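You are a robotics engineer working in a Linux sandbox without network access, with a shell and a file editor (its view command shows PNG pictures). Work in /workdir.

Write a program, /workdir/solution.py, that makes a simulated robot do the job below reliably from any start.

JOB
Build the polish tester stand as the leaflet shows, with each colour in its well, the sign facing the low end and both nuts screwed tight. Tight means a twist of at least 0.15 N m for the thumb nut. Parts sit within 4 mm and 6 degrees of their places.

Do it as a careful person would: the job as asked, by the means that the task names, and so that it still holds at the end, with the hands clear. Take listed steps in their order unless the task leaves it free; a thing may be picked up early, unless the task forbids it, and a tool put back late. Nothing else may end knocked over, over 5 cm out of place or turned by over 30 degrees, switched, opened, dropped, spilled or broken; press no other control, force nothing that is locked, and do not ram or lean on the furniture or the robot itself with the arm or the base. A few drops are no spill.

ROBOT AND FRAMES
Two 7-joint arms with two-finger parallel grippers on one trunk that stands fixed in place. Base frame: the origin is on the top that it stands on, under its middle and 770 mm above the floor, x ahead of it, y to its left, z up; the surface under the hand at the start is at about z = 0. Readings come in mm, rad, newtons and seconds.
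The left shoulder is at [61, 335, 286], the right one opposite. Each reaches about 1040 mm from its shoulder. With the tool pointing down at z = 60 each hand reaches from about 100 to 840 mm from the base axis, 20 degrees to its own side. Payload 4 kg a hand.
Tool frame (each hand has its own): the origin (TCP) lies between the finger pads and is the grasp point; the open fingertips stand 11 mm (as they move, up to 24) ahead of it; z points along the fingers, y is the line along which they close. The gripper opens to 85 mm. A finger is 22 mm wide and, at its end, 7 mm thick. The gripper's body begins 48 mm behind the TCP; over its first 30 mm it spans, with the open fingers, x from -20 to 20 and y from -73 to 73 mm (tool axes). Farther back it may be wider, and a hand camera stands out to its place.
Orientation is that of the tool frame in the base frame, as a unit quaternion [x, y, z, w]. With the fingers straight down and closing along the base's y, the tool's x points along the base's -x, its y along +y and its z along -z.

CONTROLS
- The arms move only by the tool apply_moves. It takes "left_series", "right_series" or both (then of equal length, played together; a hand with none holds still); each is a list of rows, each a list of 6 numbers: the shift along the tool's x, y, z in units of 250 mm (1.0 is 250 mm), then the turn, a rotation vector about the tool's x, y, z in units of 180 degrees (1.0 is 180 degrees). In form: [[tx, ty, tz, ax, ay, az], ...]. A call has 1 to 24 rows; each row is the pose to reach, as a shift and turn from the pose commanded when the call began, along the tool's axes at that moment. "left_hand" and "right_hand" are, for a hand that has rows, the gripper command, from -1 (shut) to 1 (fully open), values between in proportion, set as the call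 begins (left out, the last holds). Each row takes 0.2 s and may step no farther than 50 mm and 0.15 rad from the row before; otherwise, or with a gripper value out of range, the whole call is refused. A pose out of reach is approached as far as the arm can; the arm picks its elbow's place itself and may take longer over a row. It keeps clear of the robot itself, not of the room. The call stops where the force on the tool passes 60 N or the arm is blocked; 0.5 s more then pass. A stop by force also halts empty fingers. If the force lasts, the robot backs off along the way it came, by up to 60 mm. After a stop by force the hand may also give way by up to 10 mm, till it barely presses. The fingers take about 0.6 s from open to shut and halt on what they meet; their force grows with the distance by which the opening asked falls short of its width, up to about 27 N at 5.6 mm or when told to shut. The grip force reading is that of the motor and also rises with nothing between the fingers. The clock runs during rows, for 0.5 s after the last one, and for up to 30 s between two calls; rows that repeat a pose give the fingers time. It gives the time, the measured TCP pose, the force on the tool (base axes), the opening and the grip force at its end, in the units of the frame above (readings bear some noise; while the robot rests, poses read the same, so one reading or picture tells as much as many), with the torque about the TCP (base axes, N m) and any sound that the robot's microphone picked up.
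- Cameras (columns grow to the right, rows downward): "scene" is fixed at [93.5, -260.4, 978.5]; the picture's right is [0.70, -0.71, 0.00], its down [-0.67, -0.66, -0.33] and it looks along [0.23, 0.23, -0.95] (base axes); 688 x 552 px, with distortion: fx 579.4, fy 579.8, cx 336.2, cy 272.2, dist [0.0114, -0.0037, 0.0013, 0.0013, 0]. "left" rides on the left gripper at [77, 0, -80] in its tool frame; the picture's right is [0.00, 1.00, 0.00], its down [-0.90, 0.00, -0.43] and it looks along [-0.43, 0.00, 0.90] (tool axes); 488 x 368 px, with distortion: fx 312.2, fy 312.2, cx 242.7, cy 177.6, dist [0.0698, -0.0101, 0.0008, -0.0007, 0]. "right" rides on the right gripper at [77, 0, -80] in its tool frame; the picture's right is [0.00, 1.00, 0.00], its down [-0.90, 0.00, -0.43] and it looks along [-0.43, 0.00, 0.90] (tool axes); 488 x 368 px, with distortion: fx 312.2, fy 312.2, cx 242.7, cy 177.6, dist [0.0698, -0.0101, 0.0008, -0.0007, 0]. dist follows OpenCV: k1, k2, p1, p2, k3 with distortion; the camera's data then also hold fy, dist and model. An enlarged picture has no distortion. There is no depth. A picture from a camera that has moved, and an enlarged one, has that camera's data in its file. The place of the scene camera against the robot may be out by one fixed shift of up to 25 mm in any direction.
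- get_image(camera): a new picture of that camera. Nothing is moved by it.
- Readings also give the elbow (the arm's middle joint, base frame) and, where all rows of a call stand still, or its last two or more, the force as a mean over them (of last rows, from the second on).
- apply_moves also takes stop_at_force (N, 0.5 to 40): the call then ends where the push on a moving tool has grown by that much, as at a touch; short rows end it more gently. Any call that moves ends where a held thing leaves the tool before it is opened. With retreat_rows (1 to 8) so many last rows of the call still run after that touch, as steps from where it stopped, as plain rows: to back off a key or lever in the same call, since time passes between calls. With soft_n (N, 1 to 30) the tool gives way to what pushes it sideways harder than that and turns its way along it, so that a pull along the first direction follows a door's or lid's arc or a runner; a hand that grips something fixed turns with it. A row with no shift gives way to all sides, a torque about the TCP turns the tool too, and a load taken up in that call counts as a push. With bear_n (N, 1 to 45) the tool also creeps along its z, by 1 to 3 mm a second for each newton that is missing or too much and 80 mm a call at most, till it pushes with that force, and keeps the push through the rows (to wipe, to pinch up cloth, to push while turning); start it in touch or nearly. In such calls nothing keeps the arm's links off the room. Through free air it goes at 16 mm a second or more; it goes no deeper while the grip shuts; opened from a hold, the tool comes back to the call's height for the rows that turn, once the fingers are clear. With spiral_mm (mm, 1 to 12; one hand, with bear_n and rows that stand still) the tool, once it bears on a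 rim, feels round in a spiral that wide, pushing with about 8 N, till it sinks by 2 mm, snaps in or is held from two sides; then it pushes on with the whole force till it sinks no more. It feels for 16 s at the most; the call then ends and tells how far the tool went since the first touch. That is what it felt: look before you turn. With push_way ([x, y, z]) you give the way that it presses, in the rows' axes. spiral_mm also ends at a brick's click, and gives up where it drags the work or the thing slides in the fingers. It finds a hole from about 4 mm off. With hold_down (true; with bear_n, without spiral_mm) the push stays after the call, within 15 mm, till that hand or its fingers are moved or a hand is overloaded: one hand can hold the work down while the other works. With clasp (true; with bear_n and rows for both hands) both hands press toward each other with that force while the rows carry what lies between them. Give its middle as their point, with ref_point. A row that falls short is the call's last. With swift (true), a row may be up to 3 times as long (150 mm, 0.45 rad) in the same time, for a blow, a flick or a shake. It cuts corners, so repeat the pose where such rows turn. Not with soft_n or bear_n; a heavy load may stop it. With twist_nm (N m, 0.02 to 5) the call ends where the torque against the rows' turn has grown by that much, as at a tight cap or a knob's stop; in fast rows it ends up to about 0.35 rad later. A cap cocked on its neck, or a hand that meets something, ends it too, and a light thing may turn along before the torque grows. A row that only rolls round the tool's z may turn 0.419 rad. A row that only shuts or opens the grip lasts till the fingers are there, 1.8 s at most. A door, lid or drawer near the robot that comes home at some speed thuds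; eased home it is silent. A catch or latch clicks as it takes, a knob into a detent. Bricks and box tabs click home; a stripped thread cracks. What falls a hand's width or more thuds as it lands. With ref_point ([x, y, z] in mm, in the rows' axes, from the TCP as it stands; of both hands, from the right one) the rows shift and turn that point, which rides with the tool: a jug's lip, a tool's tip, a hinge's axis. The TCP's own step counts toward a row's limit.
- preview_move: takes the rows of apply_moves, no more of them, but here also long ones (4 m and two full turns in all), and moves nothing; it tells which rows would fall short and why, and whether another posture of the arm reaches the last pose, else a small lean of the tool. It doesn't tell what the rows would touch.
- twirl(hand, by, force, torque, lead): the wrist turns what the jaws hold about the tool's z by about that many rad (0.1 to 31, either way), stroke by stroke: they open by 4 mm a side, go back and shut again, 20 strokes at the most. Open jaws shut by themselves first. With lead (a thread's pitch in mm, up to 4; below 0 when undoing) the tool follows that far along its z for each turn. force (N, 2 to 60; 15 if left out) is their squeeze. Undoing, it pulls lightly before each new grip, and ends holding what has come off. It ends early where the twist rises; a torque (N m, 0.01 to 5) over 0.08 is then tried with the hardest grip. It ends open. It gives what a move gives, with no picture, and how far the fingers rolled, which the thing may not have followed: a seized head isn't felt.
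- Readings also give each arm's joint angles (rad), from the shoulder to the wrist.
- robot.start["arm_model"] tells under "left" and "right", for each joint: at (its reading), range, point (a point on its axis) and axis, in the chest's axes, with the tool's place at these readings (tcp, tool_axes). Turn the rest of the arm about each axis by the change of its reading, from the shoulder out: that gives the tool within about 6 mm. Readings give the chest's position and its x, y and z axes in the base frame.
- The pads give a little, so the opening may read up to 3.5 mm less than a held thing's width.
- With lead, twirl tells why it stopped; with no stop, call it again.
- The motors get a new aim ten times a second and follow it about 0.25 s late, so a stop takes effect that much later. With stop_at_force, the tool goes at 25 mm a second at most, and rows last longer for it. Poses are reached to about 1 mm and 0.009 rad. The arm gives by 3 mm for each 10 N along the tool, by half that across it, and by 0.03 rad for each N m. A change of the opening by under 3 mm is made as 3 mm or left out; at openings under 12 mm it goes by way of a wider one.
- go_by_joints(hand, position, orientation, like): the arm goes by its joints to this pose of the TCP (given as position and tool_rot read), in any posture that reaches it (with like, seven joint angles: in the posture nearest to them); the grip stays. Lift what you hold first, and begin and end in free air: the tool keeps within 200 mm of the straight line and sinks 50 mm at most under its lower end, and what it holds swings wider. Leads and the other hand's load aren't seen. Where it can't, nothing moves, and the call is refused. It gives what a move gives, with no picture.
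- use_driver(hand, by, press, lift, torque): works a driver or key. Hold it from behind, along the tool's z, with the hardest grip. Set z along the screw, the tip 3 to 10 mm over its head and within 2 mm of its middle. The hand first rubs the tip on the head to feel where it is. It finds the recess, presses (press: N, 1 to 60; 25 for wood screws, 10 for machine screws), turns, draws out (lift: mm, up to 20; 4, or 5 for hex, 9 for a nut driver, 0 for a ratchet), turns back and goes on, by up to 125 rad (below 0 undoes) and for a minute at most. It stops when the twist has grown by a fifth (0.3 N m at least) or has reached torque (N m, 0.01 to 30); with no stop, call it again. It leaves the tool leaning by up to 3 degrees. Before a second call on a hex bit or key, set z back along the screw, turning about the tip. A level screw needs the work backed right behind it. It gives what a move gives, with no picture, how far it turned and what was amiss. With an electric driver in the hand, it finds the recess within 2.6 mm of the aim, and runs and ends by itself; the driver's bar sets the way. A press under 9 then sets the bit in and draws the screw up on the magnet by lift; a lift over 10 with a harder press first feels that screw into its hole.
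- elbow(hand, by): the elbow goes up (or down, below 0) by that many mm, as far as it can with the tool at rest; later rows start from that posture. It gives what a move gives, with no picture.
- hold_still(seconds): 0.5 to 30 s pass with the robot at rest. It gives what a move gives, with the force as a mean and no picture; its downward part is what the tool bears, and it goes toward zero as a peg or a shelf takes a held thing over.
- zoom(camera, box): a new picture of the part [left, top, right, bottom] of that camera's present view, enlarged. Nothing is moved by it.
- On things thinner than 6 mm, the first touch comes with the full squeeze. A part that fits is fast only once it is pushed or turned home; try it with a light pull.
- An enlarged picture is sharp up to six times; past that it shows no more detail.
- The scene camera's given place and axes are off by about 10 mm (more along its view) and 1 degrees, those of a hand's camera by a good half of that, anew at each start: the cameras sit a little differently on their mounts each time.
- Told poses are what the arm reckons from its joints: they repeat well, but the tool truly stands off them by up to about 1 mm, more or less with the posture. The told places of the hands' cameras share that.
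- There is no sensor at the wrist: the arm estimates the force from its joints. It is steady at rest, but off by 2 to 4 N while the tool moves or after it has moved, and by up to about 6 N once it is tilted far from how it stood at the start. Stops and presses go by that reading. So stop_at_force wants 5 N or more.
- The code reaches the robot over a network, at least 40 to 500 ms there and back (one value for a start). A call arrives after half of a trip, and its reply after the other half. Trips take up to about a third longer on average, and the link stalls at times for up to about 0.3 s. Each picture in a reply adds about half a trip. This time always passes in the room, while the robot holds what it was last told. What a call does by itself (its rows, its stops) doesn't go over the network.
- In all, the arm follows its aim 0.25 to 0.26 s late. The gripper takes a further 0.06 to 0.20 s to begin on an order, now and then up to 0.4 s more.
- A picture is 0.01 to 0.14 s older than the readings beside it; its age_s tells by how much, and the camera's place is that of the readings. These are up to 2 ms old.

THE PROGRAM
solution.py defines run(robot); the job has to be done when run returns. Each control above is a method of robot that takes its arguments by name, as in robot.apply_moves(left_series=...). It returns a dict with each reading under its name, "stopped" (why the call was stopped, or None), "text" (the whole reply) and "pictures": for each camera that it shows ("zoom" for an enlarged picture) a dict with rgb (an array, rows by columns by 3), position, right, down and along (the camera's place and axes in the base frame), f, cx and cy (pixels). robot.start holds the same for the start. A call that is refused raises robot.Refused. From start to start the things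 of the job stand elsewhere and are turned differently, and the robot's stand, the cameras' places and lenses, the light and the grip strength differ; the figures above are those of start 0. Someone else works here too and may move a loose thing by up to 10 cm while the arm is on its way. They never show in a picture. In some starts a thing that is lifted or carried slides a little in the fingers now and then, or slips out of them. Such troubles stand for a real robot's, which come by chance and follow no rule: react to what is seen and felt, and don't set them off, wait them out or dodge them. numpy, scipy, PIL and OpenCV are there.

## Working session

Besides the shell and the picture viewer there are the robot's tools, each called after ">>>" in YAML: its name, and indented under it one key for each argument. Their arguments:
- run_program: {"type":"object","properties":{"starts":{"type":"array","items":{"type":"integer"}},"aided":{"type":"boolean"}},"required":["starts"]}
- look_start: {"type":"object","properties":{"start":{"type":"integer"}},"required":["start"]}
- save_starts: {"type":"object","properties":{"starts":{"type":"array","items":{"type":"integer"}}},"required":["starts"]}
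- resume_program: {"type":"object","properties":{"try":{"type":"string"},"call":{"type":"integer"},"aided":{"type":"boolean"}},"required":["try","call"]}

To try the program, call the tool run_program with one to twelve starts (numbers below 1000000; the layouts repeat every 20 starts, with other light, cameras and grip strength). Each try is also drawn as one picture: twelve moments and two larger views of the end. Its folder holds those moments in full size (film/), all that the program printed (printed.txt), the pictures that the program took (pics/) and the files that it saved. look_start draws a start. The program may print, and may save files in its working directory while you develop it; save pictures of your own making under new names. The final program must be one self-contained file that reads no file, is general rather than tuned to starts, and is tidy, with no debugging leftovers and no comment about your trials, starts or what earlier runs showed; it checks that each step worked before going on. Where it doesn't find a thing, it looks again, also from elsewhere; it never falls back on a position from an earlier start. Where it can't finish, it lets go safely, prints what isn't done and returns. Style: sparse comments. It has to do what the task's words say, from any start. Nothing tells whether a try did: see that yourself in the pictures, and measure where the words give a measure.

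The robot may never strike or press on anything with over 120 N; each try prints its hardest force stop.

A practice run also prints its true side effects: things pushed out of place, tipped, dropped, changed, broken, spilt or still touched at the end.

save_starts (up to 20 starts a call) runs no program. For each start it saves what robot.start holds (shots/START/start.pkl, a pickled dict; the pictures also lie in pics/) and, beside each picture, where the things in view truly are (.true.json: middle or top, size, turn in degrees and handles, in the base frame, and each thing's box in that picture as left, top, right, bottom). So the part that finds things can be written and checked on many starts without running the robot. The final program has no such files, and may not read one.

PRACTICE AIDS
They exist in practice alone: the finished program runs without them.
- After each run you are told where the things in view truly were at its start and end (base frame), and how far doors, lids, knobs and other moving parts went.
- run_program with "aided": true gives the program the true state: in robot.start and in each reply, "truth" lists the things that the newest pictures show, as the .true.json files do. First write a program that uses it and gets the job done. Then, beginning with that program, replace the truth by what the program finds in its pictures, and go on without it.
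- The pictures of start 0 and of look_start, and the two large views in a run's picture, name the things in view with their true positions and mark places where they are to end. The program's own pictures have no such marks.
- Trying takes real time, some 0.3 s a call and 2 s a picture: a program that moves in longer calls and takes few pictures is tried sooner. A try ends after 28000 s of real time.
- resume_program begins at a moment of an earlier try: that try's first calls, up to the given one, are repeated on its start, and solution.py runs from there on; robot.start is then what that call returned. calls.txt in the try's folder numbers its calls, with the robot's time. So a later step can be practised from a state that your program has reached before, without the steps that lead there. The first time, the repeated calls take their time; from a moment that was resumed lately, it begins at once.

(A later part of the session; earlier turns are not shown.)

```bash
cd /workdir; cat src/a_geom.py src/b_shapes.py src/c_fit.py
```

```text
from functools import cached_property, lru_cache

import cv2
import numpy as np
from scipy.spatial.transform import Rotation
from scipy.stats import qmc

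HANDS = ("left", "right")
UP = np.array([0.0, 0.0, 1.0])
rad = np.radians


# ---------------------------------------------------------------- geometry

def unit(v):
    v = np.asarray(v, float)
    return v / (np.linalg.norm(v, axis=-1, keepdims=True) + 1e-12)


def wrap(a):
    return (a + np.pi) % (2 * np.pi) - np.pi


def pose(p=(0, 0, 0), R=np.eye(3)):
    T = np.eye(4)
    T[:3, :3], T[:3, 3] = R, p
    return T


def turn(w):
    return Rotation.from_rotvec(w).as_matrix()


def turn_of(R):
    return Rotation.from_matrix(R[..., :3, :3]).as_rotvec()


def rx(a):
    return pose(R=turn([a, 0, 0]))


def ry(a):
    return pose(R=turn([0, a, 0]))


def rz(a):
    return pose(R=turn([0, 0, a]))


def at(x=0.0, y=0.0, z=0.0):
    return pose((x, y, z))


def inv(T):
    return pose(-T[:3, :3].T @ T[:3, 3], T[:3, :3].T)


def carry(T, P):
    """Points P (n, 3) taken through one pose or a stack of poses."""
    return np.asarray(P, float) @ np.swapaxes(T[..., :3, :3], -1, -2) + T[..., None, :3, 3]


def place(T, p):
    return T[:3, :3] @ np.asarray(p, float) + T[:3, 3]


def heading(T):
    return np.arctan2(T[1, 0], T[0, 0])


def apart(A, B):
    """Distance (mm) and angle (rad) between two poses."""
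    return np.linalg.norm(A[:3, 3] - B[:3, 3]), np.linalg.norm(turn_of(A[:3, :3].T @ B[:3, :3]))


def between(A, B, s):
    w = turn_of(A[:3, :3].T @ B[:3, :3])
    return pose(A[:3, 3] * (1 - s) + B[:3, 3] * s, A[:3, :3] @ turn(w * s))


def swing_to(a, b):
    """The smallest turn, as a rotation vector, that takes direction a to direction b."""
    n = np.cross(a, b)
    return unit(n) * np.arctan2(np.linalg.norm(n, axis=-1), np.sum(a * b, axis=-1))[..., None]


DOWN = rx(np.pi)


# ---------------------------------------------------------------- shapes (mm, origin under the part)

def box(x0, x1, y0, y1, z0, z1):
    return np.array([[x0, y0, z0], [x1, y1, z1]], float)


def mirrored(*boxes):
    return list(boxes) + [box(-b[1, 0], -b[0, 0], b[0, 1], b[1, 1], b[0, 2], b[1, 2]) for b in boxes]


def box_distance(P, B):
    """Signed distance of points (..., 3) from boxes (m, 2, 3), as (..., m)."""
    d = np.abs(P[..., None, :] - B.mean(1)) - (B[:, 1] - B[:, 0]) / 2
    return np.linalg.norm(np.maximum(d, 0), axis=-1) + np.minimum(d.max(-1), 0)


def ring(n):
    a = np.arange(n) * 2 * np.pi / n
    return np.c_[np.cos(a), np.sin(a), np.zeros(n)]


class Shape:
    """Boxes, solids turned about an upright axis (x, y, [(radius, z), ...]) and round holes (x, y, z, radius, facing)."""

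    def __init__(self, boxes=(), turned=(), holes=()):
        self.boxes = np.array(boxes, float).reshape(-1, 2, 3)
        self.turned = [(np.array([x, y, 0.0]), np.array(p, float)) for x, y, p in turned]
        self.holes = holes
        drums = [(c[0], c[1], (a[0] + b[0]) / 2, a[1], b[1]) for c, p in self.turned for a, b in zip(p, p[1:]) if b[1] > a[1]]
        self.drums = np.array(drums, float).reshape(-1, 5)
        self.hull = np.array([*self.boxes, *(box(x - r, x + r, y - r, y + r, a, b) for x, y, r, a, b in drums)])
        self.lo, self.hi = self.hull[:, 0].min(0), self.hull[:, 1].max(0)
        self.middle, self.radius = (self.lo + self.hi) / 2, np.linalg.norm(self.hi - self.lo) / 2

    def distance(self, P):
        x, y, r, a, b = self.drums.T
        u, v = np.hypot(P[..., :1] - x, P[..., 1:2] - y) - r, np.abs(P[..., 2:] - (a + b) / 2) - (b - a) / 2
        d = np.hypot(np.maximum(u, 0), np.maximum(v, 0)) + np.minimum(np.maximum(u, v), 0)
        return np.concatenate([box_distance(P, self.boxes), d], -1).min(-1)

    @cached_property
    def edges(self):
        """Samples of the edges: place, direction and the normals of the two faces that meet there."""
        out, E = [], np.eye(3)
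        for b in self.boxes:
            for k in range(3):
                i, j = (k + 1) % 3, (k + 2) % 3
                n = max(1, int((b[1, k] - b[0, k] - 2) / min(3, (b[1, k] - b[0, k]) / 5 + 0.5)))
                for si, sj in ((0, 0), (0, 1), (1, 0), (1, 1)):
                    P = np.zeros((n, 3))
                    P[:, k] = b[0, k] + 1 + (np.arange(n) + 0.5) / n * (b[1, k] - b[0, k] - 2)
                    P[:, i], P[:, j] = b[si, i], b[sj, j]
                    u, v = E[i] * (2 * si - 1), E[j] * (2 * sj - 1)
                    free = np.all([self.distance(P + 0.2 * w) > 0 for w in (u + v, u - v, v - u)], 0)
                    out += [(p, E[k], u, v) for p in P[free]]
        for x, y, z, r, facing in self.holes:
            out += [((x, y, z) + r * d, np.cross(UP, d), facing * UP, -d) for d in ring(int(16 + r))]
        for c, profile in self.turned:
            normals = self.profile_normals(profile)
            for (r, z), a, b in zip(profile[1:], normals, normals[1:]):
                out += [(c + r * d + z * UP, np.cross(UP, d), a[0] * d + a[1] * UP, b[0] * d + b[1] * UP) for d in ring(int(12 + 2 * r))]
        return np.array(out)

    @staticmethod
    def profile_normals(profile):
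        d = np.diff(profile, axis=0)
        return unit(np.c_[d[:, 1], -d[:, 0]])

    def outline(self, eye):
        """Edge samples that face an eye (in the shape's frame), the flanks of turned solids included."""
        E = self.edges
        facing = np.einsum("nkj,nj->nk", E[:, 2:], unit(eye - E[:, 0]))
        sharp = np.sum(E[:, 2] * E[:, 3], 1) < 0.65
        out = [E[(facing.max(1) > 0.05) & (sharp | (facing.min(1) < 0.05))]]
        for c, profile in self.turned:
            e = eye - c
            for a, b, n in zip(profile, profile[1:], self.profile_normals(profile)):
                cos = (a[0] * n[0] - (e[2] - a[1]) * n[1]) / (np.hypot(e[0], e[1]) * n[0] + 1e-9)
                if abs(cos) < 0.97 and b[1] - a[1] > 2:
                    k = int(np.linalg.norm(b - a) / 1.5)
                    S = a + (b - a) * ((np.arange(k) + 0.5) / k)[:, None]
                    for sign in (-1, 1):
                        angle = np.arctan2(e[1], e[0]) + sign * np.arccos(cos)
                        d = np.array([np.cos(angle), np.sin(angle), 0])
                        along, normal = unit((b - a)[0] * d + (b - a)[1] * UP), n[0] * d + n[1] * UP
                        out.append(np.array([(c + r * d + z * UP, along, normal, normal) for r, z in S]))
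        return np.concatenate(out)

    def hides(self, P, eye, grow=0.0):
        """Whether the shape stands between each point and the eye, all in its own frame."""
        D = eye - P
        D[np.abs(D) < 1e-6] = 1e-6
        hidden = np.zeros(len(P), bool)
        if len(self.boxes):
            a = (self.boxes[:, 0] - grow - P[:, None]) / D[:, None]
            b = (self.boxes[:, 1] + grow - P[:, None]) / D[:, None]
            near, far = np.minimum(a, b).max(-1), np.maximum(a, b).min(-1)
            hidden |= (np.minimum(far, 1) > np.maximum(near, 0)).any(1)
        for x, y, r, z0, z1 in self.drums:
            Q, DD = P[:, :2] - (x, y), (D[:, :2] ** 2).sum(1)
            mid = -(Q * D[:, :2]).sum(1) / DD
            half = np.sqrt(np.maximum(mid ** 2 - ((Q ** 2).sum(1) - (r + grow) ** 2) / DD, 0))
            a, b = (z0 - grow - P[:, 2]) / D[:, 2], (z1 + grow - P[:, 2]) / D[:, 2]
            hidden |= np.minimum(np.minimum(mid + half, np.maximum(a, b)), 1) > np.maximum(np.maximum(mid - half, np.minimum(a, b)), 0)
        return hidden

    def silhouette(self):
        """Sets of points whose convex hulls together make up the shape."""
        corners = [np.array(np.meshgrid(*b.T)).reshape(3, -1).T for b in self.boxes]
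        return corners + [np.r_[(x, y, a) + r * ring(10), (x, y, b) + r * ring(10)] for x, y, r, a, b in self.drums]

    @cached_property
    def skin(self):
        """Points spread just under the surface."""
        P = qmc.Halton(3, scramble=False).random(6000) * (self.hi - self.lo) + self.lo
        depth = -self.distance(P)
        return P[(depth > 1.5) & (depth < 5)][:70]


SPAN = 74.0          # slots, pegs and studs lie this far to each side of the stand's middle
WELLS, WELL_Z = (-45.0, 0.0, 45.0), 3.0
PEG_Y, STEP_Z = (-43.0, 9.0), (34.0, 68.0)
NOTCH_Y, NOTCH_Z, POST_Y, POST_Z, STUD_Z = 26.0, 40.7, 55.0, 150.0, 169.2
FLOOR_Z, RAIL_Z, BOARD_Z = 14.0, 28.0, 8.0

BASE = Shape([box(-99.3, 99.3, -81.4, 81.4, 0, 13.2)] + mirrored(
    box(59.6, 68.7, -75.8, 75.8, 13, RAIL_Z), box(79.4, 88.4, -75.8, 75.8, 13, RAIL_Z),
    box(68.7, 79.4, -75.8, -67.2, 13, RAIL_Z), box(68.7, 79.4, 67.2, 75.8, 13, RAIL_Z)))
SIDE = Shape(
    [box(-5, 5, -67, -17, 0, STEP_Z[0]), box(-5, 5, -17, 21.6, 0, STEP_Z[1]), box(-5, 5, 21.6, 30.4, 0, NOTCH_Z),
     box(-5, 5, 30.4, 43, 0, STEP_Z[1]), box(-5, 5, 43, 67, 0, POST_Z)],
    [(0, y, [(3.5, z), (3.5, z + 12.2), (2.3, z + 14.4), (0, z + 14.4)]) for y, z in zip(PEG_Y, STEP_Z)]
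    + [(0, POST_Y, [(3, POST_Z), (3, STUD_Z - 1), (2, STUD_Z), (0, STUD_Z)])])
BRACE = Shape([box(-88, 88, -4, 4, 8.2, 35), box(-68.3, 68.3, -4, 4, 0, 8.2)] + mirrored(box(79.7, 88, -4, 4, 0, 8.2)))
TRAY = Shape([box(-87, 87, -22, 22, 0, 15)],
             holes=[(x, 0, 15, 16.2, 1) for x in WELLS] + [(x, 0, z, 4, f) for x in (-SPAN, SPAN) for z, f in ((15, 1), (0, -1))])
SIGN = Shape([box(-87, 87, -11, 11, 0, 8), box(-40.2, 40.2, -4, 4, 8, 56)], holes=[(x, 0, 8, 4, 1) for x in (-SPAN, SPAN)])
BOTTLE = Shape(turned=[(0, 0, [(0, 0), (14.2, 0), (15.5, 1.5), (15.5, 29), (14.8, 32.5), (12.8, 35.8), (9.5, 38), (7, 38.5),
                               (7, 40), (9.2, 40), (8.8, 72), (0, 72)])])
NUT = Shape(turned=[(0, 0, [(0, 0), (7.8, 0), (7.8, 3), (12.6, 6), (12.8, 15), (10.8, 19.5), (0, 19.5)])], holes=[(0, 0, 0, 3.8, -1)])

BOARDS = Shape([box(-100, 100, -140, 140, 0, BOARD_Z)]), Shape([box(-120, 120, -130, 130, 0, BOARD_Z)])
LEAFLET = Shape([box(-210, 210, 0, 320, 0, 6)])
RACKS = {SIDE: Shape(mirrored(box(6, 14, -67, 67, 0, 13))),
         BRACE: Shape(mirrored(box(24, 56, 4.5, 14, 0, 13), box(24, 56, -14, -4.5, 0, 13)))}

HAND = Shape([box(-22, 22, -66, 66, -95, -48), box(55, 100, -22, 22, -108, -66), box(-66, 0, -24, 24, -122, -70)],
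             [(0, 0, [(0, -320), (46, -320), (46, -85), (0, -85)])])
SHOULDER_POST = Shape(turned=[(0, 0, [(0, 0), (52, 0), (52, 350), (0, 350)])])
MAST = Shape([box(-100, 88, -55, 55, 0, 110), box(-300, 15, -20, 20, 0, 1000)])
FURNITURE, WALL = Shape([box(0, 900, 0, 400, 0, 345)]), Shape([box(-900, 900, 0, 300, 0, 1000)])

# The ways a thing can lie on a level top, the usual one first.
UPRIGHT, QUARTER = np.eye(4), np.pi / 2
RESTS = {SIDE: [UPRIGHT, ry(QUARTER), ry(-QUARTER)],
         BRACE: [UPRIGHT, rx(QUARTER)],
         TRAY: [UPRIGHT, rx(QUARTER), rx(np.pi)],
         SIGN: [UPRIGHT, rx(rad(-98)), rx(rad(98))],
         BOTTLE: [UPRIGHT, ry(QUARTER), ry(rad(70)), ry(rad(50))],
         NUT: [UPRIGHT, ry(QUARTER), ry(np.pi)]}
ROUND, PLATES = (BOTTLE, NUT), (BASE, LEAFLET, *BOARDS)


def resting(shape, R):
    """The pose in which the shape, turned by R, rests on z = 0 with its middle over the origin."""
    x, y, _ = place(R, shape.middle)
    return at(-x, -y, -carry(R, shape.edges[:, 0])[:, 2].min()) @ R


def nearest_twin(shape, T, like):
    """Of the poses that look the same as T, the one nearest to another."""
    M = T[:3, :3].T @ like[:3, :3]
    a = np.arctan2(M[1, 0] - M[0, 1], M[0, 0] + M[1, 1])
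    return T if shape is SIDE else T @ rz(a if shape in ROUND else np.pi * (abs(a) > QUARTER))


class Body:
    """A shape at pose T, which is None while its place isn't known. A part's slot is where it belongs in the base's frame."""

    def __init__(self, shape, T=None, colour=None, name=None):
        self.shape, self.T, self.colour, self.name = shape, T, colour, name
        self.slot, self.mates, self.last = UPRIGHT, [], None

    @property
    def middle(self):
        return place(self.T, self.shape.middle)

    @property
    def frame(self):
        """Level axes at the body's middle."""
        return pose(self.middle)

    @property
    def points(self):
        return carry(self.T, self.shape.edges[:, 0])

    @property
    def heights(self):
        z = self.points[:, 2]
        return z.min(), z.max()

    def forget(self):
        self.last, self.T = self.middle, None


# ---------------------------------------------------------------- pictures and fitting

def fingertip(gap):
    """How far ahead of the TCP the fingers end at this opening."""
    return np.interp(gap, [0, 20, 40, 60, 75, 85], [24, 23.5, 21.7, 18.3, 14.5, 11])


def camera_pose(picture):
    axes = np.array([picture[k] for k in ("right", "down", "along")]).T
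    return pose(picture["position"], Rotation.from_matrix(axes).as_matrix())


@lru_cache
def finger_shape(gap):
    """The fingers and their links at one opening, as they stand in a picture's way."""
    g, z = gap / 2, fingertip(gap)
    one = [box(-11, 11, g + 1.2, g + 7, z - 38, z), box(-8, 8, g + 2, g + 15, z - 45, z - 8), box(-20, 20, g + 0.5, g + 34, z - 70, z - 38)]
    return Shape(one + [np.sort(b * (1, -1, 1), 0) for b in one])


class View:
    """One picture without distortion. T is the camera's pose; blinds are the pieces of the hands that stand in its way."""

    def __init__(self, picture, mount, blinds):
        self.f, self.centre = picture["f"], np.array([picture["cx"], picture["cy"]])
        self.rgb = np.asarray(picture["rgb"], np.uint8)
        self.size = np.array(self.rgb.shape[1::-1])
        self.told = camera_pose(picture)
        self.T = self.told @ mount
        self.blinds = blinds
        self.smooth = cv2.GaussianBlur(np.sqrt(self.rgb.astype(np.float32) + 8) * 24, (0, 0), 0.8)
        self.odds = None

    def project(self, P):
        Q = (P - self.T[:3, 3]) @ self.T[:3, :3]
        return self.f * Q[..., :2] / np.maximum(Q[..., 2:], 1) + self.centre

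    def on_level(self, uv, z):
        D = np.c_[(np.atleast_2d(uv) - self.centre) / self.f, np.ones(len(np.atleast_2d(uv)))] @ self.T[:3, :3].T
        return self.T[:3, 3] + D * ((z - self.T[2, 3]) / np.minimum(D[:, 2], -1e-3))[:, None]

    def pull(self, P, normal):
        """How fast (px per mm) points move along their normals in the picture as they move in space."""
        Q = (P - self.T[:3, 3]) @ self.T[:3, :3]
        return (self.f / Q[:, 2:] * np.c_[normal, -np.sum(normal * Q[:, :2], 1) / Q[:, 2]]) @ self.T[:3, :3].T

    def pixel(self, p):
        """The size in mm of a pixel at point p."""
        return (p - self.T[:3, 3]) @ self.T[:3, 2] / self.f

    def sees(self, P, bodies, own=None, border=3):
        uv = self.project(P)
        seen = np.all((uv > border) & (uv < self.size - 1 - border), 1)
        eye = self.T[:3, 3]
        for b in [*bodies, *self.blinds]:
            if seen.any():
                rays = unit(P[seen] - eye)
                if np.linalg.norm(np.cross(rays, b.middle - eye), axis=1).min() > b.shape.radius + 3:
                    continue
            back = inv(b.T)
            seen[seen] = ~b.shape.hides(carry(back, P[seen]), place(back, eye), -0.3 if b is own else 1.5 if b in self.blinds else 0.8)
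        return seen

    def edges_of(self, body, bodies):
        """The body's visible edge samples: points in its own frame and their outward normals in the picture."""
        E = body.shape.outline(place(inv(body.T), self.T[:3, 3]))
        R, P = body.T[:3, :3], carry(body.T, E[:, 0])
        out = (E[:, 2] + E[:, 3]) @ R.T
        grounded = (P[:, 2] < 9.5) & (out[:, 2] < -0.5)
        keep = ~grounded & self.sees(P + 0.15 * out, [body] + [b for b in bodies if b is not body], body)
        E, P, out = E[keep], P[keep], out[keep]
        uv = self.project(P)
        along = self.project(P + E[:, 1] @ R.T) - uv
        normal = unit(along[:, ::-1] * (1, -1))
        normal *= np.where(np.sum((self.project(P + out) - uv) * normal, 1) < 0, -1, 1)[:, None]
        keep = np.linalg.norm(along, axis=1) * self.pixel(body.middle) > 0.25
        return E[keep, 0], normal[keep]

    def strength(self, uv, normal, offsets):
        """How sharply the colour changes across each edge sample, at these offsets (px) along its normal."""
        total = 0
        for side in (-1.5, 0, 1.5):
            Q = (uv + side * normal[:, ::-1] * (1, -1))[:, None] + np.asarray(offsets)[:, None] * normal[:, None]
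            total = total + sample(self.smooth, Q + 0.7 * normal[:, None]) - sample(self.smooth, Q - 0.7 * normal[:, None])
        return np.linalg.norm(total, axis=-1) / 3

    def match(self, uv, normal, reach):
        """For each edge sample, the offset (px) of the likeliest edge within reach, and a weight for it."""
        offsets = np.arange(-np.ceil(reach) - 1, np.ceil(reach) + 1.1, 0.5)
        S = self.strength(uv, normal, offsets)
        peak = (S[:, 1:-1] > S[:, :-2]) & (S[:, 1:-1] >= S[:, 2:])
        merit = peak * S[:, 1:-1] / (S[:, 1:-1] + 30) * np.exp(-0.5 * (offsets[1:-1] / (0.7 * reach)) ** 2)
        k, n = merit.argmax(1) + 1, np.arange(len(uv))
        a, b, c = S[n, k - 1], S[n, k], S[n, k + 1]
        found = offsets[k] + 0.25 * (a - c) / np.minimum(a - 2 * b + c, -1e-6)
        return np.where(merit.max(1) > 0, found, 0), (merit.max(1) > 0) * b ** 2 / (b ** 2 + 14 ** 2)


def sample(image, uv):
    flat = np.asarray(uv, np.float32).reshape(-1, 2)
    grid = np.zeros((-(-max(len(flat), 1) // 1024) * 1024, 2), np.float32)
    grid[:len(flat)] = flat
    got = cv2.remap(image, grid.reshape(-1, 1024, 2), None, cv2.INTER_LINEAR, borderMode=cv2.BORDER_REPLICATE)
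    return got.reshape(-1, *image.shape[2:])[:len(flat)].reshape(*np.shape(uv)[:-1], *image.shape[2:])


def moved(frame, motion):
    return frame @ pose(motion[:3], turn(motion[3:])) @ inv(frame)


def motion_rows(frame, P, pull):
    return np.c_[pull @ frame[:3, :3], np.cross(P - frame[:3, 3], pull) @ frame[:3, :3]]


class Freedom:
    """A rigid motion that a fit may give to some bodies or views: shifts (mm) and turns (degrees) in a frame, with their spreads."""

    def __init__(self, things, frame, shift, tilt):
        self.things = list(things)
        self.frames = dict(zip(map(id, self.things), frame if isinstance(frame, list) else [frame] * len(self.things)))
        self.spread = np.r_[np.broadcast_to(shift, 3), rad(np.broadcast_to(tilt, 3))] + 1e-6
        self.moved = np.zeros(6)

    def rows(self, thing, P, pull):
        if id(thing) not in self.frames:
            return np.zeros((len(P), 6))
        return motion_rows(self.frames[id(thing)], P, pull)

    def apply(self, step):
        self.moved += step
        for thing in self.things:
            thing.T = moved(self.frames[id(thing)], step) @ thing.T


def pair_edges(views, bodies, others, reach):
    """Model edge samples paired with picture edges found within reach (mm)."""
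    pairs = []
    for view in views:
        for body in bodies:
            X, normal = view.edges_of(body, [*bodies, *others])
            if len(X):
                uv, pixel = view.project(carry(body.T, X)), view.pixel(body.middle)
                offset, weight = view.match(uv, normal, max(1.5, reach / pixel))
                pairs.append((view, body, X, normal, uv + offset[:, None] * normal, weight, max(0.5, 0.4 * reach / pixel)))
    return pairs


def adjust(pairs, freedoms, rounds=3, trust=1.0):
    """Robust least squares over the freedoms. Returns the covariance of their motions."""
    prior = np.concatenate([f.spread for f in freedoms]) ** -2.0
    H = np.diag(prior)
    for _ in range(rounds):
        H, g = np.diag(prior), -prior * np.concatenate([f.moved for f in freedoms])
        for view, body, X, normal, target, weight, scale in pairs:
            P = carry(body.T, X)
            miss, pull = np.sum((target - view.project(P)) * normal, 1), view.pull(P, normal)
            J = np.hstack([f.rows(body, P, pull) - f.rows(view, P, pull) for f in freedoms])
            w = weight / (1 + (miss / (scale * trust)) ** 2) / (2 * scale) ** 2
            H, g = H + J.T * w @ J, g + J.T @ (w * miss)
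        for f, step in zip(freedoms, np.linalg.solve(H, g).reshape(-1, 6)):
            f.apply(step)
    return np.linalg.inv(H)


def fit(views, bodies, freedoms, others=(), reaches=(3, 1.5, 0.8, 0.5)):
    for reach in reaches:
        covariance = adjust(pair_edges(views, bodies, others, reach), freedoms)
    return covariance


def agreement(views, body, others=(), within=0.5):
    """The share of the body's visible edge samples that lie on a picture edge, and their number."""
    hits = [weight * (np.abs(np.sum((target - view.project(carry(body.T, X))) * normal, 1)) < max(1.0, within / view.pixel(body.middle)))
            for view, _, X, normal, target, weight, _ in pair_edges(views, [body], others, 1.5 * within)]
    hits = np.concatenate(hits + [[]])
    return (hits.mean() if len(hits) else 0.0), len(hits)


def snap(views, bodies, frame, motions, others=()):
    """Tries these small motions (n, 6) of the bodies in a frame and keeps the one that puts most edges on picture edges."""
    score = np.zeros(len(motions), np.float32)
    for view in views:
        for body in bodies:
            X, normal = view.edges_of(body, [*bodies, *others])
            X, normal = X[::1 + len(X) // 200], normal[::1 + len(X) // 200]
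            if len(X):
                P = carry(body.T, X)
                slide = motions.astype(np.float32) @ motion_rows(frame, P, view.pull(P, normal)).T.astype(np.float32)
                reach = int(min(np.abs(slide).max(), 90)) + 2
                S = view.strength(view.project(P), normal, np.arange(-reach, reach + 1.0))
                S = cv2.GaussianBlur(S / (S + 25), (0, 1), max(0.5, 0.4 / view.pixel(body.middle)))
                index = np.clip(slide + (reach + 0.5), 0, 2 * reach).astype(np.int32) + np.arange(len(X), dtype=np.int32) * (2 * reach + 1)
                score += S.take(index).sum(1)
    size = np.abs(motions / (np.abs(motions).max(0) + 1e-9)).max(1)
    best = motions[np.argmax(score * (1 - 0.03 * size))]
    for body in bodies:
        body.T = moved(frame, best) @ body.T


def lattice(x=(0, 1), y=(0, 1), z=(0, 1), roll=(0, 1), pitch=(0, 1), yaw=(0, 1)):
    """All motions within (range, step) of each shift (mm) and turn (degrees)."""
    axes = [np.arange(-int(r / s), int(r / s) + 1) * s for r, s in (x, y, z, roll, pitch, yaw)]
    return np.stack(np.meshgrid(*axes), -1).reshape(-1, 6) * np.r_[1, 1, 1, rad([1, 1, 1])]
```

```bash
cd /workdir; cat src/d_find.py src/e_scene.py
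```

```text
# ---------------------------------------------------------------- finding things by their colours

# Each colour as it looks beside wood of colour WOOD: two shades that it ranges between, and how far it strays from them.
WOOD = (195, 150, 98)
PALETTE = {"wood": ((200, 160, 111), (170, 124, 76), 0.028), "board": ((206, 187, 152), (137, 112, 84), 0.028),
           "white": ((232, 230, 225), (180, 171, 157), 0.028),
           "brown": ((150, 98, 66), (108, 65, 38), 0.036), "pink": ((224, 194, 195), (134, 94, 97), 0.023),
           "black": ((92, 93, 95), (22, 18, 15), 0.055), "gold": ((156, 105, 29), (125, 74, 9), 0.055),
           "red": ((135, 58, 47), (151, 26, 26), 0.064), "orange": ((190, 104, 58), (183, 76, 22), 0.05),
           "yellow": ((172, 143, 62), (178, 140, 25), 0.055), "green": ((80, 100, 62), (60, 115, 63), 0.075),
           "blue": ((70, 80, 100), (48, 76, 130), 0.057), "purple": ((104, 74, 100), (88, 50, 110), 0.065)}


def tone(rgb):
    """Brightness and two colour ratios."""
    return np.log(np.asarray(rgb, np.float32) + 10) @ np.array([[0.1, 1, 0], [0.1, -1, 1], [0.1, 0, -1]], np.float32)


def wood_tone(view, guess, steady):
    """The tone of the table's wood in a picture. With steady, only its brightness may differ from the guess."""
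    F = tone(cv2.blur(view.rgb, (3, 3))[::4, ::4]).reshape(-1, 3)
    for width in (0.08, 0.08) if steady else (0.2, 0.12, 0.08):
        like = F[(np.linalg.norm((F - guess)[:, 1:], axis=1) < width) & (np.abs(F[:, 0] - guess[0]) < 0.15)]
        if len(like) > 300:
            guess = np.r_[np.median(like[:, 0]), guess[1:]] if steady else np.median(like, 0)
    return guess


def colour_odds(rgb, wood):
    """For each colour of the palette, the chance that these pixels show it."""
    F = tone(rgb) - np.float32(wood) + tone(WOOD)
    odds = {}
    for name, (a, b, stray) in PALETTE.items():
        D, along = F - tone(a), tone(b) - tone(a)
        length = float(np.linalg.norm(along))
        t = D @ (along / length)
        far = np.einsum("...k,...k", D, D) - t * t + (t - np.clip(t, 0, length)) ** 2
        odds[name] = 1 / np.square(np.square(1 + far / (5 * stray ** 2))) / (stray ** 2 * (length + 2.5 * stray))
    odds["black"] += 3 * np.clip((tone((55, 55, 55))[0] - F[..., 0]) / 0.1, 0, 1)
    total = sum(odds.values()) + 0.3
    return {name: p / total for name, p in odds.items()}


def odds_of(view):
    if view.odds is None:
        view.odds = colour_odds(cv2.GaussianBlur(view.rgb, (0, 0), 0.7), view.wood)
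    return view.odds


def clear_of(view, bodies):
    """A picture that is 0 where these bodies or the fingers stand and 1 elsewhere."""
    mask = np.ones(view.rgb.shape[:2], np.uint8)
    for body in [*bodies, *view.blinds]:
        for corners in body.shape.silhouette():
            uv = np.clip(view.project(carry(body.T, corners)), -5000, 5000)
            cv2.fillConvexPoly(mask, cv2.convexHull(np.rint(uv).astype(np.int32)), 0)
    return cv2.erode(mask, np.ones((3, 3), np.uint8)).astype(np.float32)


class Evidence:
    """The chance of each colour on level planes over a part of the table, from several views, known bodies left out."""

    def __init__(self, views, lo, hi, cell, known):
        self.views, self.lo, self.cell = views, np.asarray(lo, float), cell
        self.size = tuple(np.ceil((np.asarray(hi) - lo) / cell).astype(int) + 1)
        self.masks = [clear_of(v, known) for v in views]
        self.pictures, self.levels = {}, {}

    def warped(self, pictures, z):
        total = np.zeros(self.size[::-1], np.float32)
        for view, picture in zip(self.views, pictures):
            K = np.array([[view.f, 0, view.centre[0]], [0, view.f, view.centre[1]], [0, 0, 1]])
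            H = K @ inv(view.T)[:3] @ np.array([[self.cell, 0, self.lo[0]], [0, self.cell, self.lo[1]], [0, 0, z], [0, 0, 1]])
            total += cv2.warpPerspective(picture, H, self.size, flags=cv2.INTER_LINEAR | cv2.WARP_INVERSE_MAP)
        return total

    def level(self, colour, z):
        z = round(z / 5) * 5
        if colour not in self.pictures:
            self.pictures[colour] = [odds_of(v)[colour] * m for v, m in zip(self.views, self.masks)]
        if z not in self.levels:
            self.levels[z] = self.warped(self.masks, z) + 0.15
        if (colour, z) not in self.levels:
            self.levels[colour, z] = (self.warped(self.pictures[colour], z) + 0.03) / self.levels[z]
        return self.levels[colour, z]


def border(points, offset, count=32):
    """Level points spread along the outline of some points, so far outside it."""
    corners = cv2.convexHull(points[:, :2].astype(np.float32))[:, 0]
    rim = np.concatenate([np.linspace(a, b, 2 + int(np.linalg.norm(b - a)))[:-1] + offset * unit((b - a)[::-1] * (1, -1))
                          for a, b in zip(corners, np.roll(corners, -1, 0))])
    return np.c_[rim[np.linspace(0, len(rim), count, endpoint=False).astype(int)], np.zeros(count)]


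def patches_of(body):
    """The colours that a body shows, each with points where it does."""
    shape, P = body.shape, body.shape.skin
    if shape in PLATES:
        P = border(shape.edges[:, 0], -8, 48) + shape.boxes[0, 1, 2] * UP
    patches = [(body.colour, P)]
    if shape is BOTTLE:
        patches = [(body.colour, P[P[:, 2] < 34]), ("white", P[P[:, 2] > 42])]
    return [(colour, carry(body.T, P)) for colour, P in patches]


def pattern(bodies):
    """The bodies' coloured patches, then a ring of points round the first body where its colour should have ended."""
    first, edge = bodies[0], bodies[0].shape.edges[:, 0]
    if first.shape in PLATES:
        around = carry(first.T, border(edge, 8, 48) + first.shape.boxes[0, 1, 2] * UP)
    else:
        around = border(carry(first.T, edge), 7) + (first.heights[0] + 6) * UP
    return [patch for b in bodies for patch in patches_of(b)] + [(first.colour, around)]


def search(views, bodies, headings, lo, hi, known=(), cell=4.0, count=2):
    """The likeliest places between lo and hi for a group of bodies that is given at the origin, as (score, motion)."""
    patches = pattern(bodies)
    pad = int(max(np.linalg.norm(P[:, :2], axis=1).max() for _, P in patches) / cell) + 2
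    evidence = Evidence(views, np.asarray(lo) - pad * cell, np.asarray(hi) + pad * cell, cell, known)
    layers = [[evidence.level(colour, z) for z in P[:, 2]] for colour, P in patches]
    nx, ny = np.array(evidence.size) - 2 * pad
    best, facing = np.full((ny, nx), -1, np.float32), np.zeros((ny, nx))
    for a in headings:
        means = np.zeros((len(patches), ny, nx), np.float32)
        for mean, (_, P), levels in zip(means, patches, layers):
            for (i, j), level in zip(np.rint(carry(rz(a), P)[:, :2] / cell).astype(int) + pad, levels):
                cv2.scaleAdd(level[j:j + ny, i:i + nx], 1 / len(P), mean, mean)
        score = means[:-1].prod(0) ** (1 / (len(means) - 1)) * (1 - 0.8 * means[-1])
        facing[score > best] = a
        best = np.maximum(best, score)
    found, r = [], int(max(22, bodies[0].shape.radius / 2) / cell)
    for _ in range(count):
        j, i = np.unravel_index(best.argmax(), best.shape)
        found.append((float(best[j, i]), at(lo[0] + i * cell, lo[1] + j * cell) @ rz(facing[j, i])))
        best[max(j - r, 0):j + r + 1, max(i - r, 0):i + r + 1] = -1
    return found


def headings_for(shape, rest):
    level = abs(rest[2, 2]) > 0.99
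    if shape in ROUND and level:
        return [0.0]
    return np.arange(0, np.pi if level and shape in (BASE, TRAY, BRACE, SIGN) else 2 * np.pi, min(0.25, 7 / shape.radius))


def presence(view, body, others):
    """How much of its colour a body shows where it is thought to be. None if too little of it is in view."""
    colour, P = patches_of(body)[0]
    seen = view.sees(P, others, border=8)
    return float(sample(odds_of(view)[colour], view.project(P[seen])).mean()) if seen.mean() > 0.45 else None


def sheet(view, T, us, vs):
    """The picture's colours on a grid in the plane z = 0 of a frame, a row for each v."""
    P = carry(T, np.stack([*np.meshgrid(us, vs), np.zeros((len(vs), len(us)))], -1))
    return sample(view.rgb.astype(np.float32), view.project(P)), P


def gold_strip(view, T):
    """How much yellower the middle of the base's -y edge is than the rest of that edge."""
    us = np.arange(-76, 77, 2.0)
    rgb, P = sheet(view, T @ at(z=FLOOR_Z - 1), us, np.arange(-86, -78, 0.5))
    seen = view.sees(P[8], [])
    yellow = np.log((rgb[..., 1] + 10) / (rgb[..., 2] + 10))
    middle, ends = seen & (abs(us) < 41), seen & (abs(us) > 50)
    if middle.sum() < 20 or ends.sum() < 8:
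        return 0.0
    return float((np.median(yellow[:, middle], 1) - np.median(yellow[:, ends], 1)).max())


def lettering(view, T):
    """How much the middle of the sign's -y face stands out from its margins."""
    us = np.arange(-35, 35.1, 0.5)
    rgb, _ = sheet(view, T @ at(y=-4) @ rx(QUARTER), us, np.arange(15, 46, 0.5))
    warm = rgb[..., 0] + rgb[..., 1] - 1.5 * rgb[..., 2]
    return float(np.percentile(warm[:, abs(us) < 17], 88) - np.percentile(warm[:, abs(us) > 25], 70))


# ---------------------------------------------------------------- what stands where

COLOURS = (("red", "orange", "yellow"), ("green", "blue", "purple"))     # front and back row, left to right from the gold strip
TABLE_LO, TABLE_HI = np.array([40.0, -640.0]), np.array([700.0, 620.0])


def sight_base(view, like):
    """The base as one picture alone shows it near a pose, or None."""
    near = like[:2, 3]
    _, T = search([view], [Body(BASE, UPRIGHT, "brown")], heading(like) + rad(np.arange(-12, 13, 2.0)), near - 45, near + 45, count=1)[0]
    base = Body(BASE, T)
    toward = pose(base.middle, turn(swing_to(UP, unit(view.T[:3, 3] - base.middle))))
    snap([view], [base], toward, lattice((14, 1.4), (14, 1.4), (32, 4), yaw=(3, 1.5)))
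    snap([view], [base], toward, lattice((3, 0.75), (3, 0.75), (9, 3), yaw=(2, 0.5)))
    fit([view], [base], [Freedom([base], base.T, 10, 2)], reaches=(2, 1))
    snap([view], [base], base.T, lattice((12, 0.6), (12, 0.6)))
    fit([view], [base], [Freedom([base], base.T, 10, 2)], reaches=(2, 1, 0.5))
    share, count = agreement([view], base)
    return base if share > 0.5 and count > 300 else None


class Scene:
    def __init__(self):
        self.base = Body(BASE, None, "brown", "base")
        self.leaflet = Body(LEAFLET, None, "white", "leaflet")
        self.boards = [Body(shape, None, "board", "board") for shape in BOARDS]
        self.parts = [Body(TRAY, None, "pink", "tray") for _ in range(2)] + [Body(SIGN, None, "black", "sign")]
        self.parts += [Body(BOTTLE, None, c, c + " tester") for row in COLOURS for c in row]
        self.parts += [Body(SIDE, None, "white", "side") for _ in range(2)] + [Body(BRACE, None, "white", "brace")]
        self.parts += [Body(NUT, None, "gold", "nut") for _ in range(2)]
        self.stand, self.racks = [self.base], []

    def of(self, shape):
        return [p for p in self.parts if p.shape is shape]

    def known(self, *but):
        """The things above board height whose places are known."""
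        return [b for b in [self.base, self.leaflet, *self.parts] if b.T is not None and b not in but]

    def fixtures(self):
        """What the hands must keep away from at any height: the robot's posts and whatever borders the work place."""
        out = [Body(MAST, UPRIGHT), Body(SHOULDER_POST, at(60, 330)), Body(SHOULDER_POST, at(60, -330))]
        if all(b.T is not None for b in self.boards):
            y = np.concatenate([b.points[:, 1] for b in self.boards])
            out += [Body(FURNITURE, at(y=y.max() + 140)), Body(FURNITURE, at(y=y.min() - 540))]
        if self.leaflet.T is not None:
            top = place(self.leaflet.T, (0, 320, 0))
            out += [self.leaflet, Body(WALL, at(top[0] + 10, top[1]) @ rz(-QUARTER))]
        return out

    def obstacles(self, *but):
        return self.known(self.leaflet, *but) + self.racks + [b for b in self.boards if b.T is not None] + self.fixtures()

    def ground(self, p):
        """The height of the top under point p."""
        on_board = any(b.T is not None and b.shape.distance(place(inv(b.T), [p[0], p[1], 4])) < 3 for b in self.boards)
        return BOARD_Z if on_board else 0.0

    # ---- loose things

    def settle(self, body, views, others):
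        """Fits a body that lies about where it is thought to. Returns how well its edges agree."""
        level, slack = body.T[2, 2] > 0.95, 6 + body.shape.radius / 6
        if body.shape is SIDE and level:
            snap(views, [body], body.T, lattice((7, 1), (7, 1.4), pitch=(10, 1), yaw=(2, 2)), others)
            freedom = body.T, (4, 4, 0.7), (0.5, 3, 3)
        else:
            spin = (0, 1) if abs(body.T[2, 2]) > 0.95 and body.shape in ROUND else (min(12, 450 / body.shape.radius), 70 / body.shape.radius)
            snap(views, [body], body.frame, lattice((slack, 1), (slack, 1), yaw=spin), others)
            freedom = body.frame, (4, 4, 0.7 if level else 2.5), (1.5, 1.5, 4) if level else 5
        fit(views, [body], [Freedom([body], *freedom)], others, (2, 1, 0.5))
        if body.shape not in ROUND:
            snap(views, [body], body.T, lattice(**{"y" if body.shape is SIDE else "x": (slack, 0.4)}), others)
            fit(views, [body], [Freedom([body], body.frame, 0.5, 0.3)], others, (1, 0.5))
        share, count = agreement(views, body, others)
        return share * count / (count + 10)

    def locate(self, body, views, lo=TABLE_LO, hi=TABLE_HI):
        """Looks for a body between lo and hi and sets its pose if it is there."""
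        shape, found, sure = body.shape, [], 0.33
        others = self.known(body, self.leaflet)
        hiding = self.known(body) if body.colour == "white" else [b for b in others if b is not self.base]
        for k, rest in enumerate([UPRIGHT] if shape is NUT else RESTS[shape]):
            T = resting(shape, rest)
            trial = Body(shape, at(z=BOARD_Z / 2) @ T, body.colour)
            found += [(score * (0.85 if k else 1), motion @ T)
                      for score, motion in search(views, [trial], headings_for(shape, T), lo, hi, hiding, count=3)]
        found = sorted((f for f in found if self.is_possible(place(f[1], shape.middle))), key=lambda f: -f[0])
        for score, T in found[:5]:
            if score > max(0.7 * found[0][0], 0.15):
                trial = Body(shape, at(z=self.ground(place(T, shape.middle))) @ T)
                if shape in (TRAY, SIGN, BRACE):
                    snap(views, [trial], trial.T, lattice((50, 1.5), (5, 1.2), (5, 1.2) if abs(T[2, 2]) < 0.5 else (0, 1)), others)
                merit = np.sqrt(score * self.settle(trial, views, others))
                if merit > sure:
                    body.T, sure = trial.T, merit

    def is_possible(self, p):
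        """Whether a loose thing can have its middle at p: not behind the leaflet, nor inside the base or a post."""
        if self.leaflet.T is not None:
            x, _, z = place(inv(self.leaflet.T), p)
            if z < 5 and abs(x) < 260:
                return False
        return all(b.shape.distance(place(inv(b.T), p)) > 0 for b in [self.base, *self.fixtures()[:3]])

    def study(self, part, views):
        """Tries the ways in which a part may rest where it was seen. The last picture is a close one. Returns how well it agrees."""
        shape, others, eye = part.shape, self.known(part, self.leaflet), views[0].T[:3, 3]
        poses = [part.T]
        if shape is NUT:
            poses += [at(*part.middle[:2]) @ rz(a) @ resting(NUT, rest) for rest in RESTS[NUT]
                      for a in (rad(np.arange(0, 360, 20)) if abs(rest[2, 2]) < 0.5 else [0])]
        trials = []
        for T in poses:
            trial = Body(shape, T)
            for level in (0, BOARD_Z):
                ray = part.middle - eye
                height = trial.middle[2] - trial.heights[0] + level
                shifted = Body(shape, at(*(eye + ray * (height - eye[2]) / ray[2] - trial.middle)) @ T)
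                odd = level != self.ground(shifted.middle)
                trials.append((self.settle(shifted, views, others) * (0.85 if odd else 1), shifted))
        best = max(trials, key=lambda t: t[0])[1]
        fit(views[-1:], [best], [Freedom([best], best.frame, (2, 2, 0.7), (1, 1, 2))], others, (1.5, 0.8, 0.5))
        part.T = best.T
        return agreement(views[-1:], best, others)[0]

    def locate_group(self, members, views, headings, lo=TABLE_LO, hi=TABLE_HI):
        """Looks for bodies that stand in a fixed way to each other, given as (body, pose in the group). Tells if they were found."""
        others, sure = self.known(*(b for b, _ in members)), 0.25
        group = [Body(b.shape, T, b.colour) for b, T in members]
        for score, motion in search(views, group, headings, lo, hi, others, 5.0, 3):
            trial = [Body(b.shape, motion @ b.T) for b in group]
            snap(views, trial, trial[0].frame, lattice((14, 1.4), (14, 1.4), yaw=(3, 0.75)), others)
            fit(views, trial, [Freedom(trial, trial[0].frame, (4, 4, 0.7), (0.2, 0.2, 3))], others, (2, 1))
            merit = np.sqrt(max(score, 0) * np.mean([agreement(views, b, others + trial, 1.0)[0] for b in trial]))
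            if merit > sure:
                sure = merit
                for (body, _), found in zip(members, trial):
                    body.T = found.T
        return sure > 0.25

    def find_all(self, views):
        """Finds whatever has no place yet."""
        if self.leaflet.T is None:
            self.locate_group([(self.leaflet, resting(LEAFLET, rx(rad(55))))], views, rad(np.arange(-120, -59, 2.0)), (500, -400), (850, 400))
        for board, shape, places in zip(self.boards, (BRACE, SIDE), ([(0, 34)], [(40, 40), (95, 40)])):
            racked = [(part, at(*xy, BOARD_Z)) for part, xy in zip(self.of(shape), places)]
            if board.T is None and self.locate_group([(board, UPRIGHT), *racked], views, rad(np.arange(0, 360, 4.0))):
                self.racks += [Body(RACKS[shape], board.T @ T) for _, T in racked]
        for part in self.parts:
            if part.T is None:
                self.locate(part, views)

    def update(self, view, held=None):
        """Looks again for each loose part in view that isn't where it was."""
        for part in self.parts:
            if part.T is not None and part not in (held, *self.stand):
                shown = presence(view, part, self.known(part, self.leaflet))
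                if shown is not None and shown < 0.12:
                    part.forget()
        for part in self.parts:
            if part.T is None and part.last is not None:
                self.locate(part, [view], part.last[:2] - 140, part.last[:2] + 140)

    def spots_for(self, part, count=5):
        """Poses in which a part could be left on a free piece of a board."""
        grid = [place(b.T, (x, y, BOARD_Z)) for b in self.boards if b.T is not None
                for x in np.arange(*b.shape.boxes[0, :, 0] + (25, -24), 15) for y in np.arange(*b.shape.boxes[0, :, 1] + (25, -24), 15)]
        P, things = np.array(grid), self.known(part) + self.racks + self.fixtures()
        room = np.min([b.shape.distance(carry(inv(b.T), P + 6 * UP)) for b in things], 0)
        merit = np.minimum(room, 90) - 0.05 * np.linalg.norm(P - self.base.middle, axis=1)
        spots = []
        for _ in range(count):
            p = P[merit.argmax()]
            merit[np.linalg.norm(P - p, axis=1) < 90] -= 200
            for rest in RESTS[part.shape][:2]:
                for a in [0] if part.shape in ROUND and rest is UPRIGHT else rad(np.arange(0, 360, 30)):
                    T = at(*p) @ rz(a) @ resting(part.shape, rest)
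                    if clearance(carry(at(z=30) @ T, part.shape.skin), 25, things) > 0 and clearance(carry(T, part.shape.skin), 0, things) > 8:
                        spots.append(T)
        return spots

    # ---- the stand

    def set_stand(self):
        """Sets the base level on the table and each fitted part in its slot."""
        T = at(*self.base.T[:2, 3]) @ rz(heading(self.base.T))
        for body in self.stand:
            body.T = T @ body.slot

    def fit_stand(self, views, slack):
        """Fits the stand, each part of it with a little play. Returns how well the edges agree, or None if few are in view."""
        others = self.known(self.leaflet, *self.stand)
        self.set_stand()
        snap(views, self.stand, self.base.frame, lattice((slack, slack / 10), (slack, slack / 10), yaw=(slack / 3, slack / 12)), others)
        play = [Freedom([b], b.T, (0.4, 0.4, 0.15), (0.1, 0.5 if b.shape is SIDE else 0.1, 0.2)) for b in self.stand[1:]]
        fit(views, self.stand, [Freedom(self.stand, self.base.frame, (3, 3, 0.8), (0.15, 0.15, 1.5)), *play], others, (2, 1, 0.6, 0.5))
        shares, counts = np.array([agreement(views, b, others + self.stand) for b in self.stand]).T
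        return shares @ counts / counts.sum() if counts.sum() > 80 else None

    def line_up(self, view):
        """Corrects the pose of a far camera by how the stand lies in its picture."""
        others, trial = self.known(self.leaflet, *self.stand), [Body(b.shape, b.T) for b in self.stand]
        toward = pose(self.base.middle + 60 * UP, view.T[:3, :3])
        snap([view], trial, toward, lattice((9, 0.6), (9, 0.6)), others)
        view.T = self.base.T @ inv(trial[0].T) @ view.T
        fit([view], self.stand, [Freedom([view], toward, 2, 0.15)], others, (1.5, 1, 0.7))

    def follow_stand(self, view):
        """Finds the stand again in a wide picture, also if it has been moved. Tells if that worked."""
        before = self.base.T
        for _ in range(2):
            shown = self.fit_stand([view], 9.0)
            colour = presence(view, self.base, self.known(self.leaflet, *self.stand))
            if shown is not None and shown > 0.42 and (colour is None or colour > 0.2):
                return True
            near, headings = before[:2, 3], heading(before) + rad(np.arange(-60, 61, 3.0))
            self.locate_group([(b, b.slot) for b in self.stand], [view], headings, near - 140, near + 140)
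        self.base.T = before
        self.set_stand()
        return False

    def seat(self, part):
        """Where a part belongs, going by the bodies that take it."""
        T = self.base.T @ part.slot
        offsets = [place(inv(T) @ mate.T @ inv(mate.slot) @ part.slot, p) - p for mate, p in part.mates]
        if not offsets:
            return T
        swing = (offsets[-1][1] - offsets[0][1]) / (2 * SPAN)
        return T @ at(*np.mean(offsets, 0)[:2]) @ rz(swing)
```

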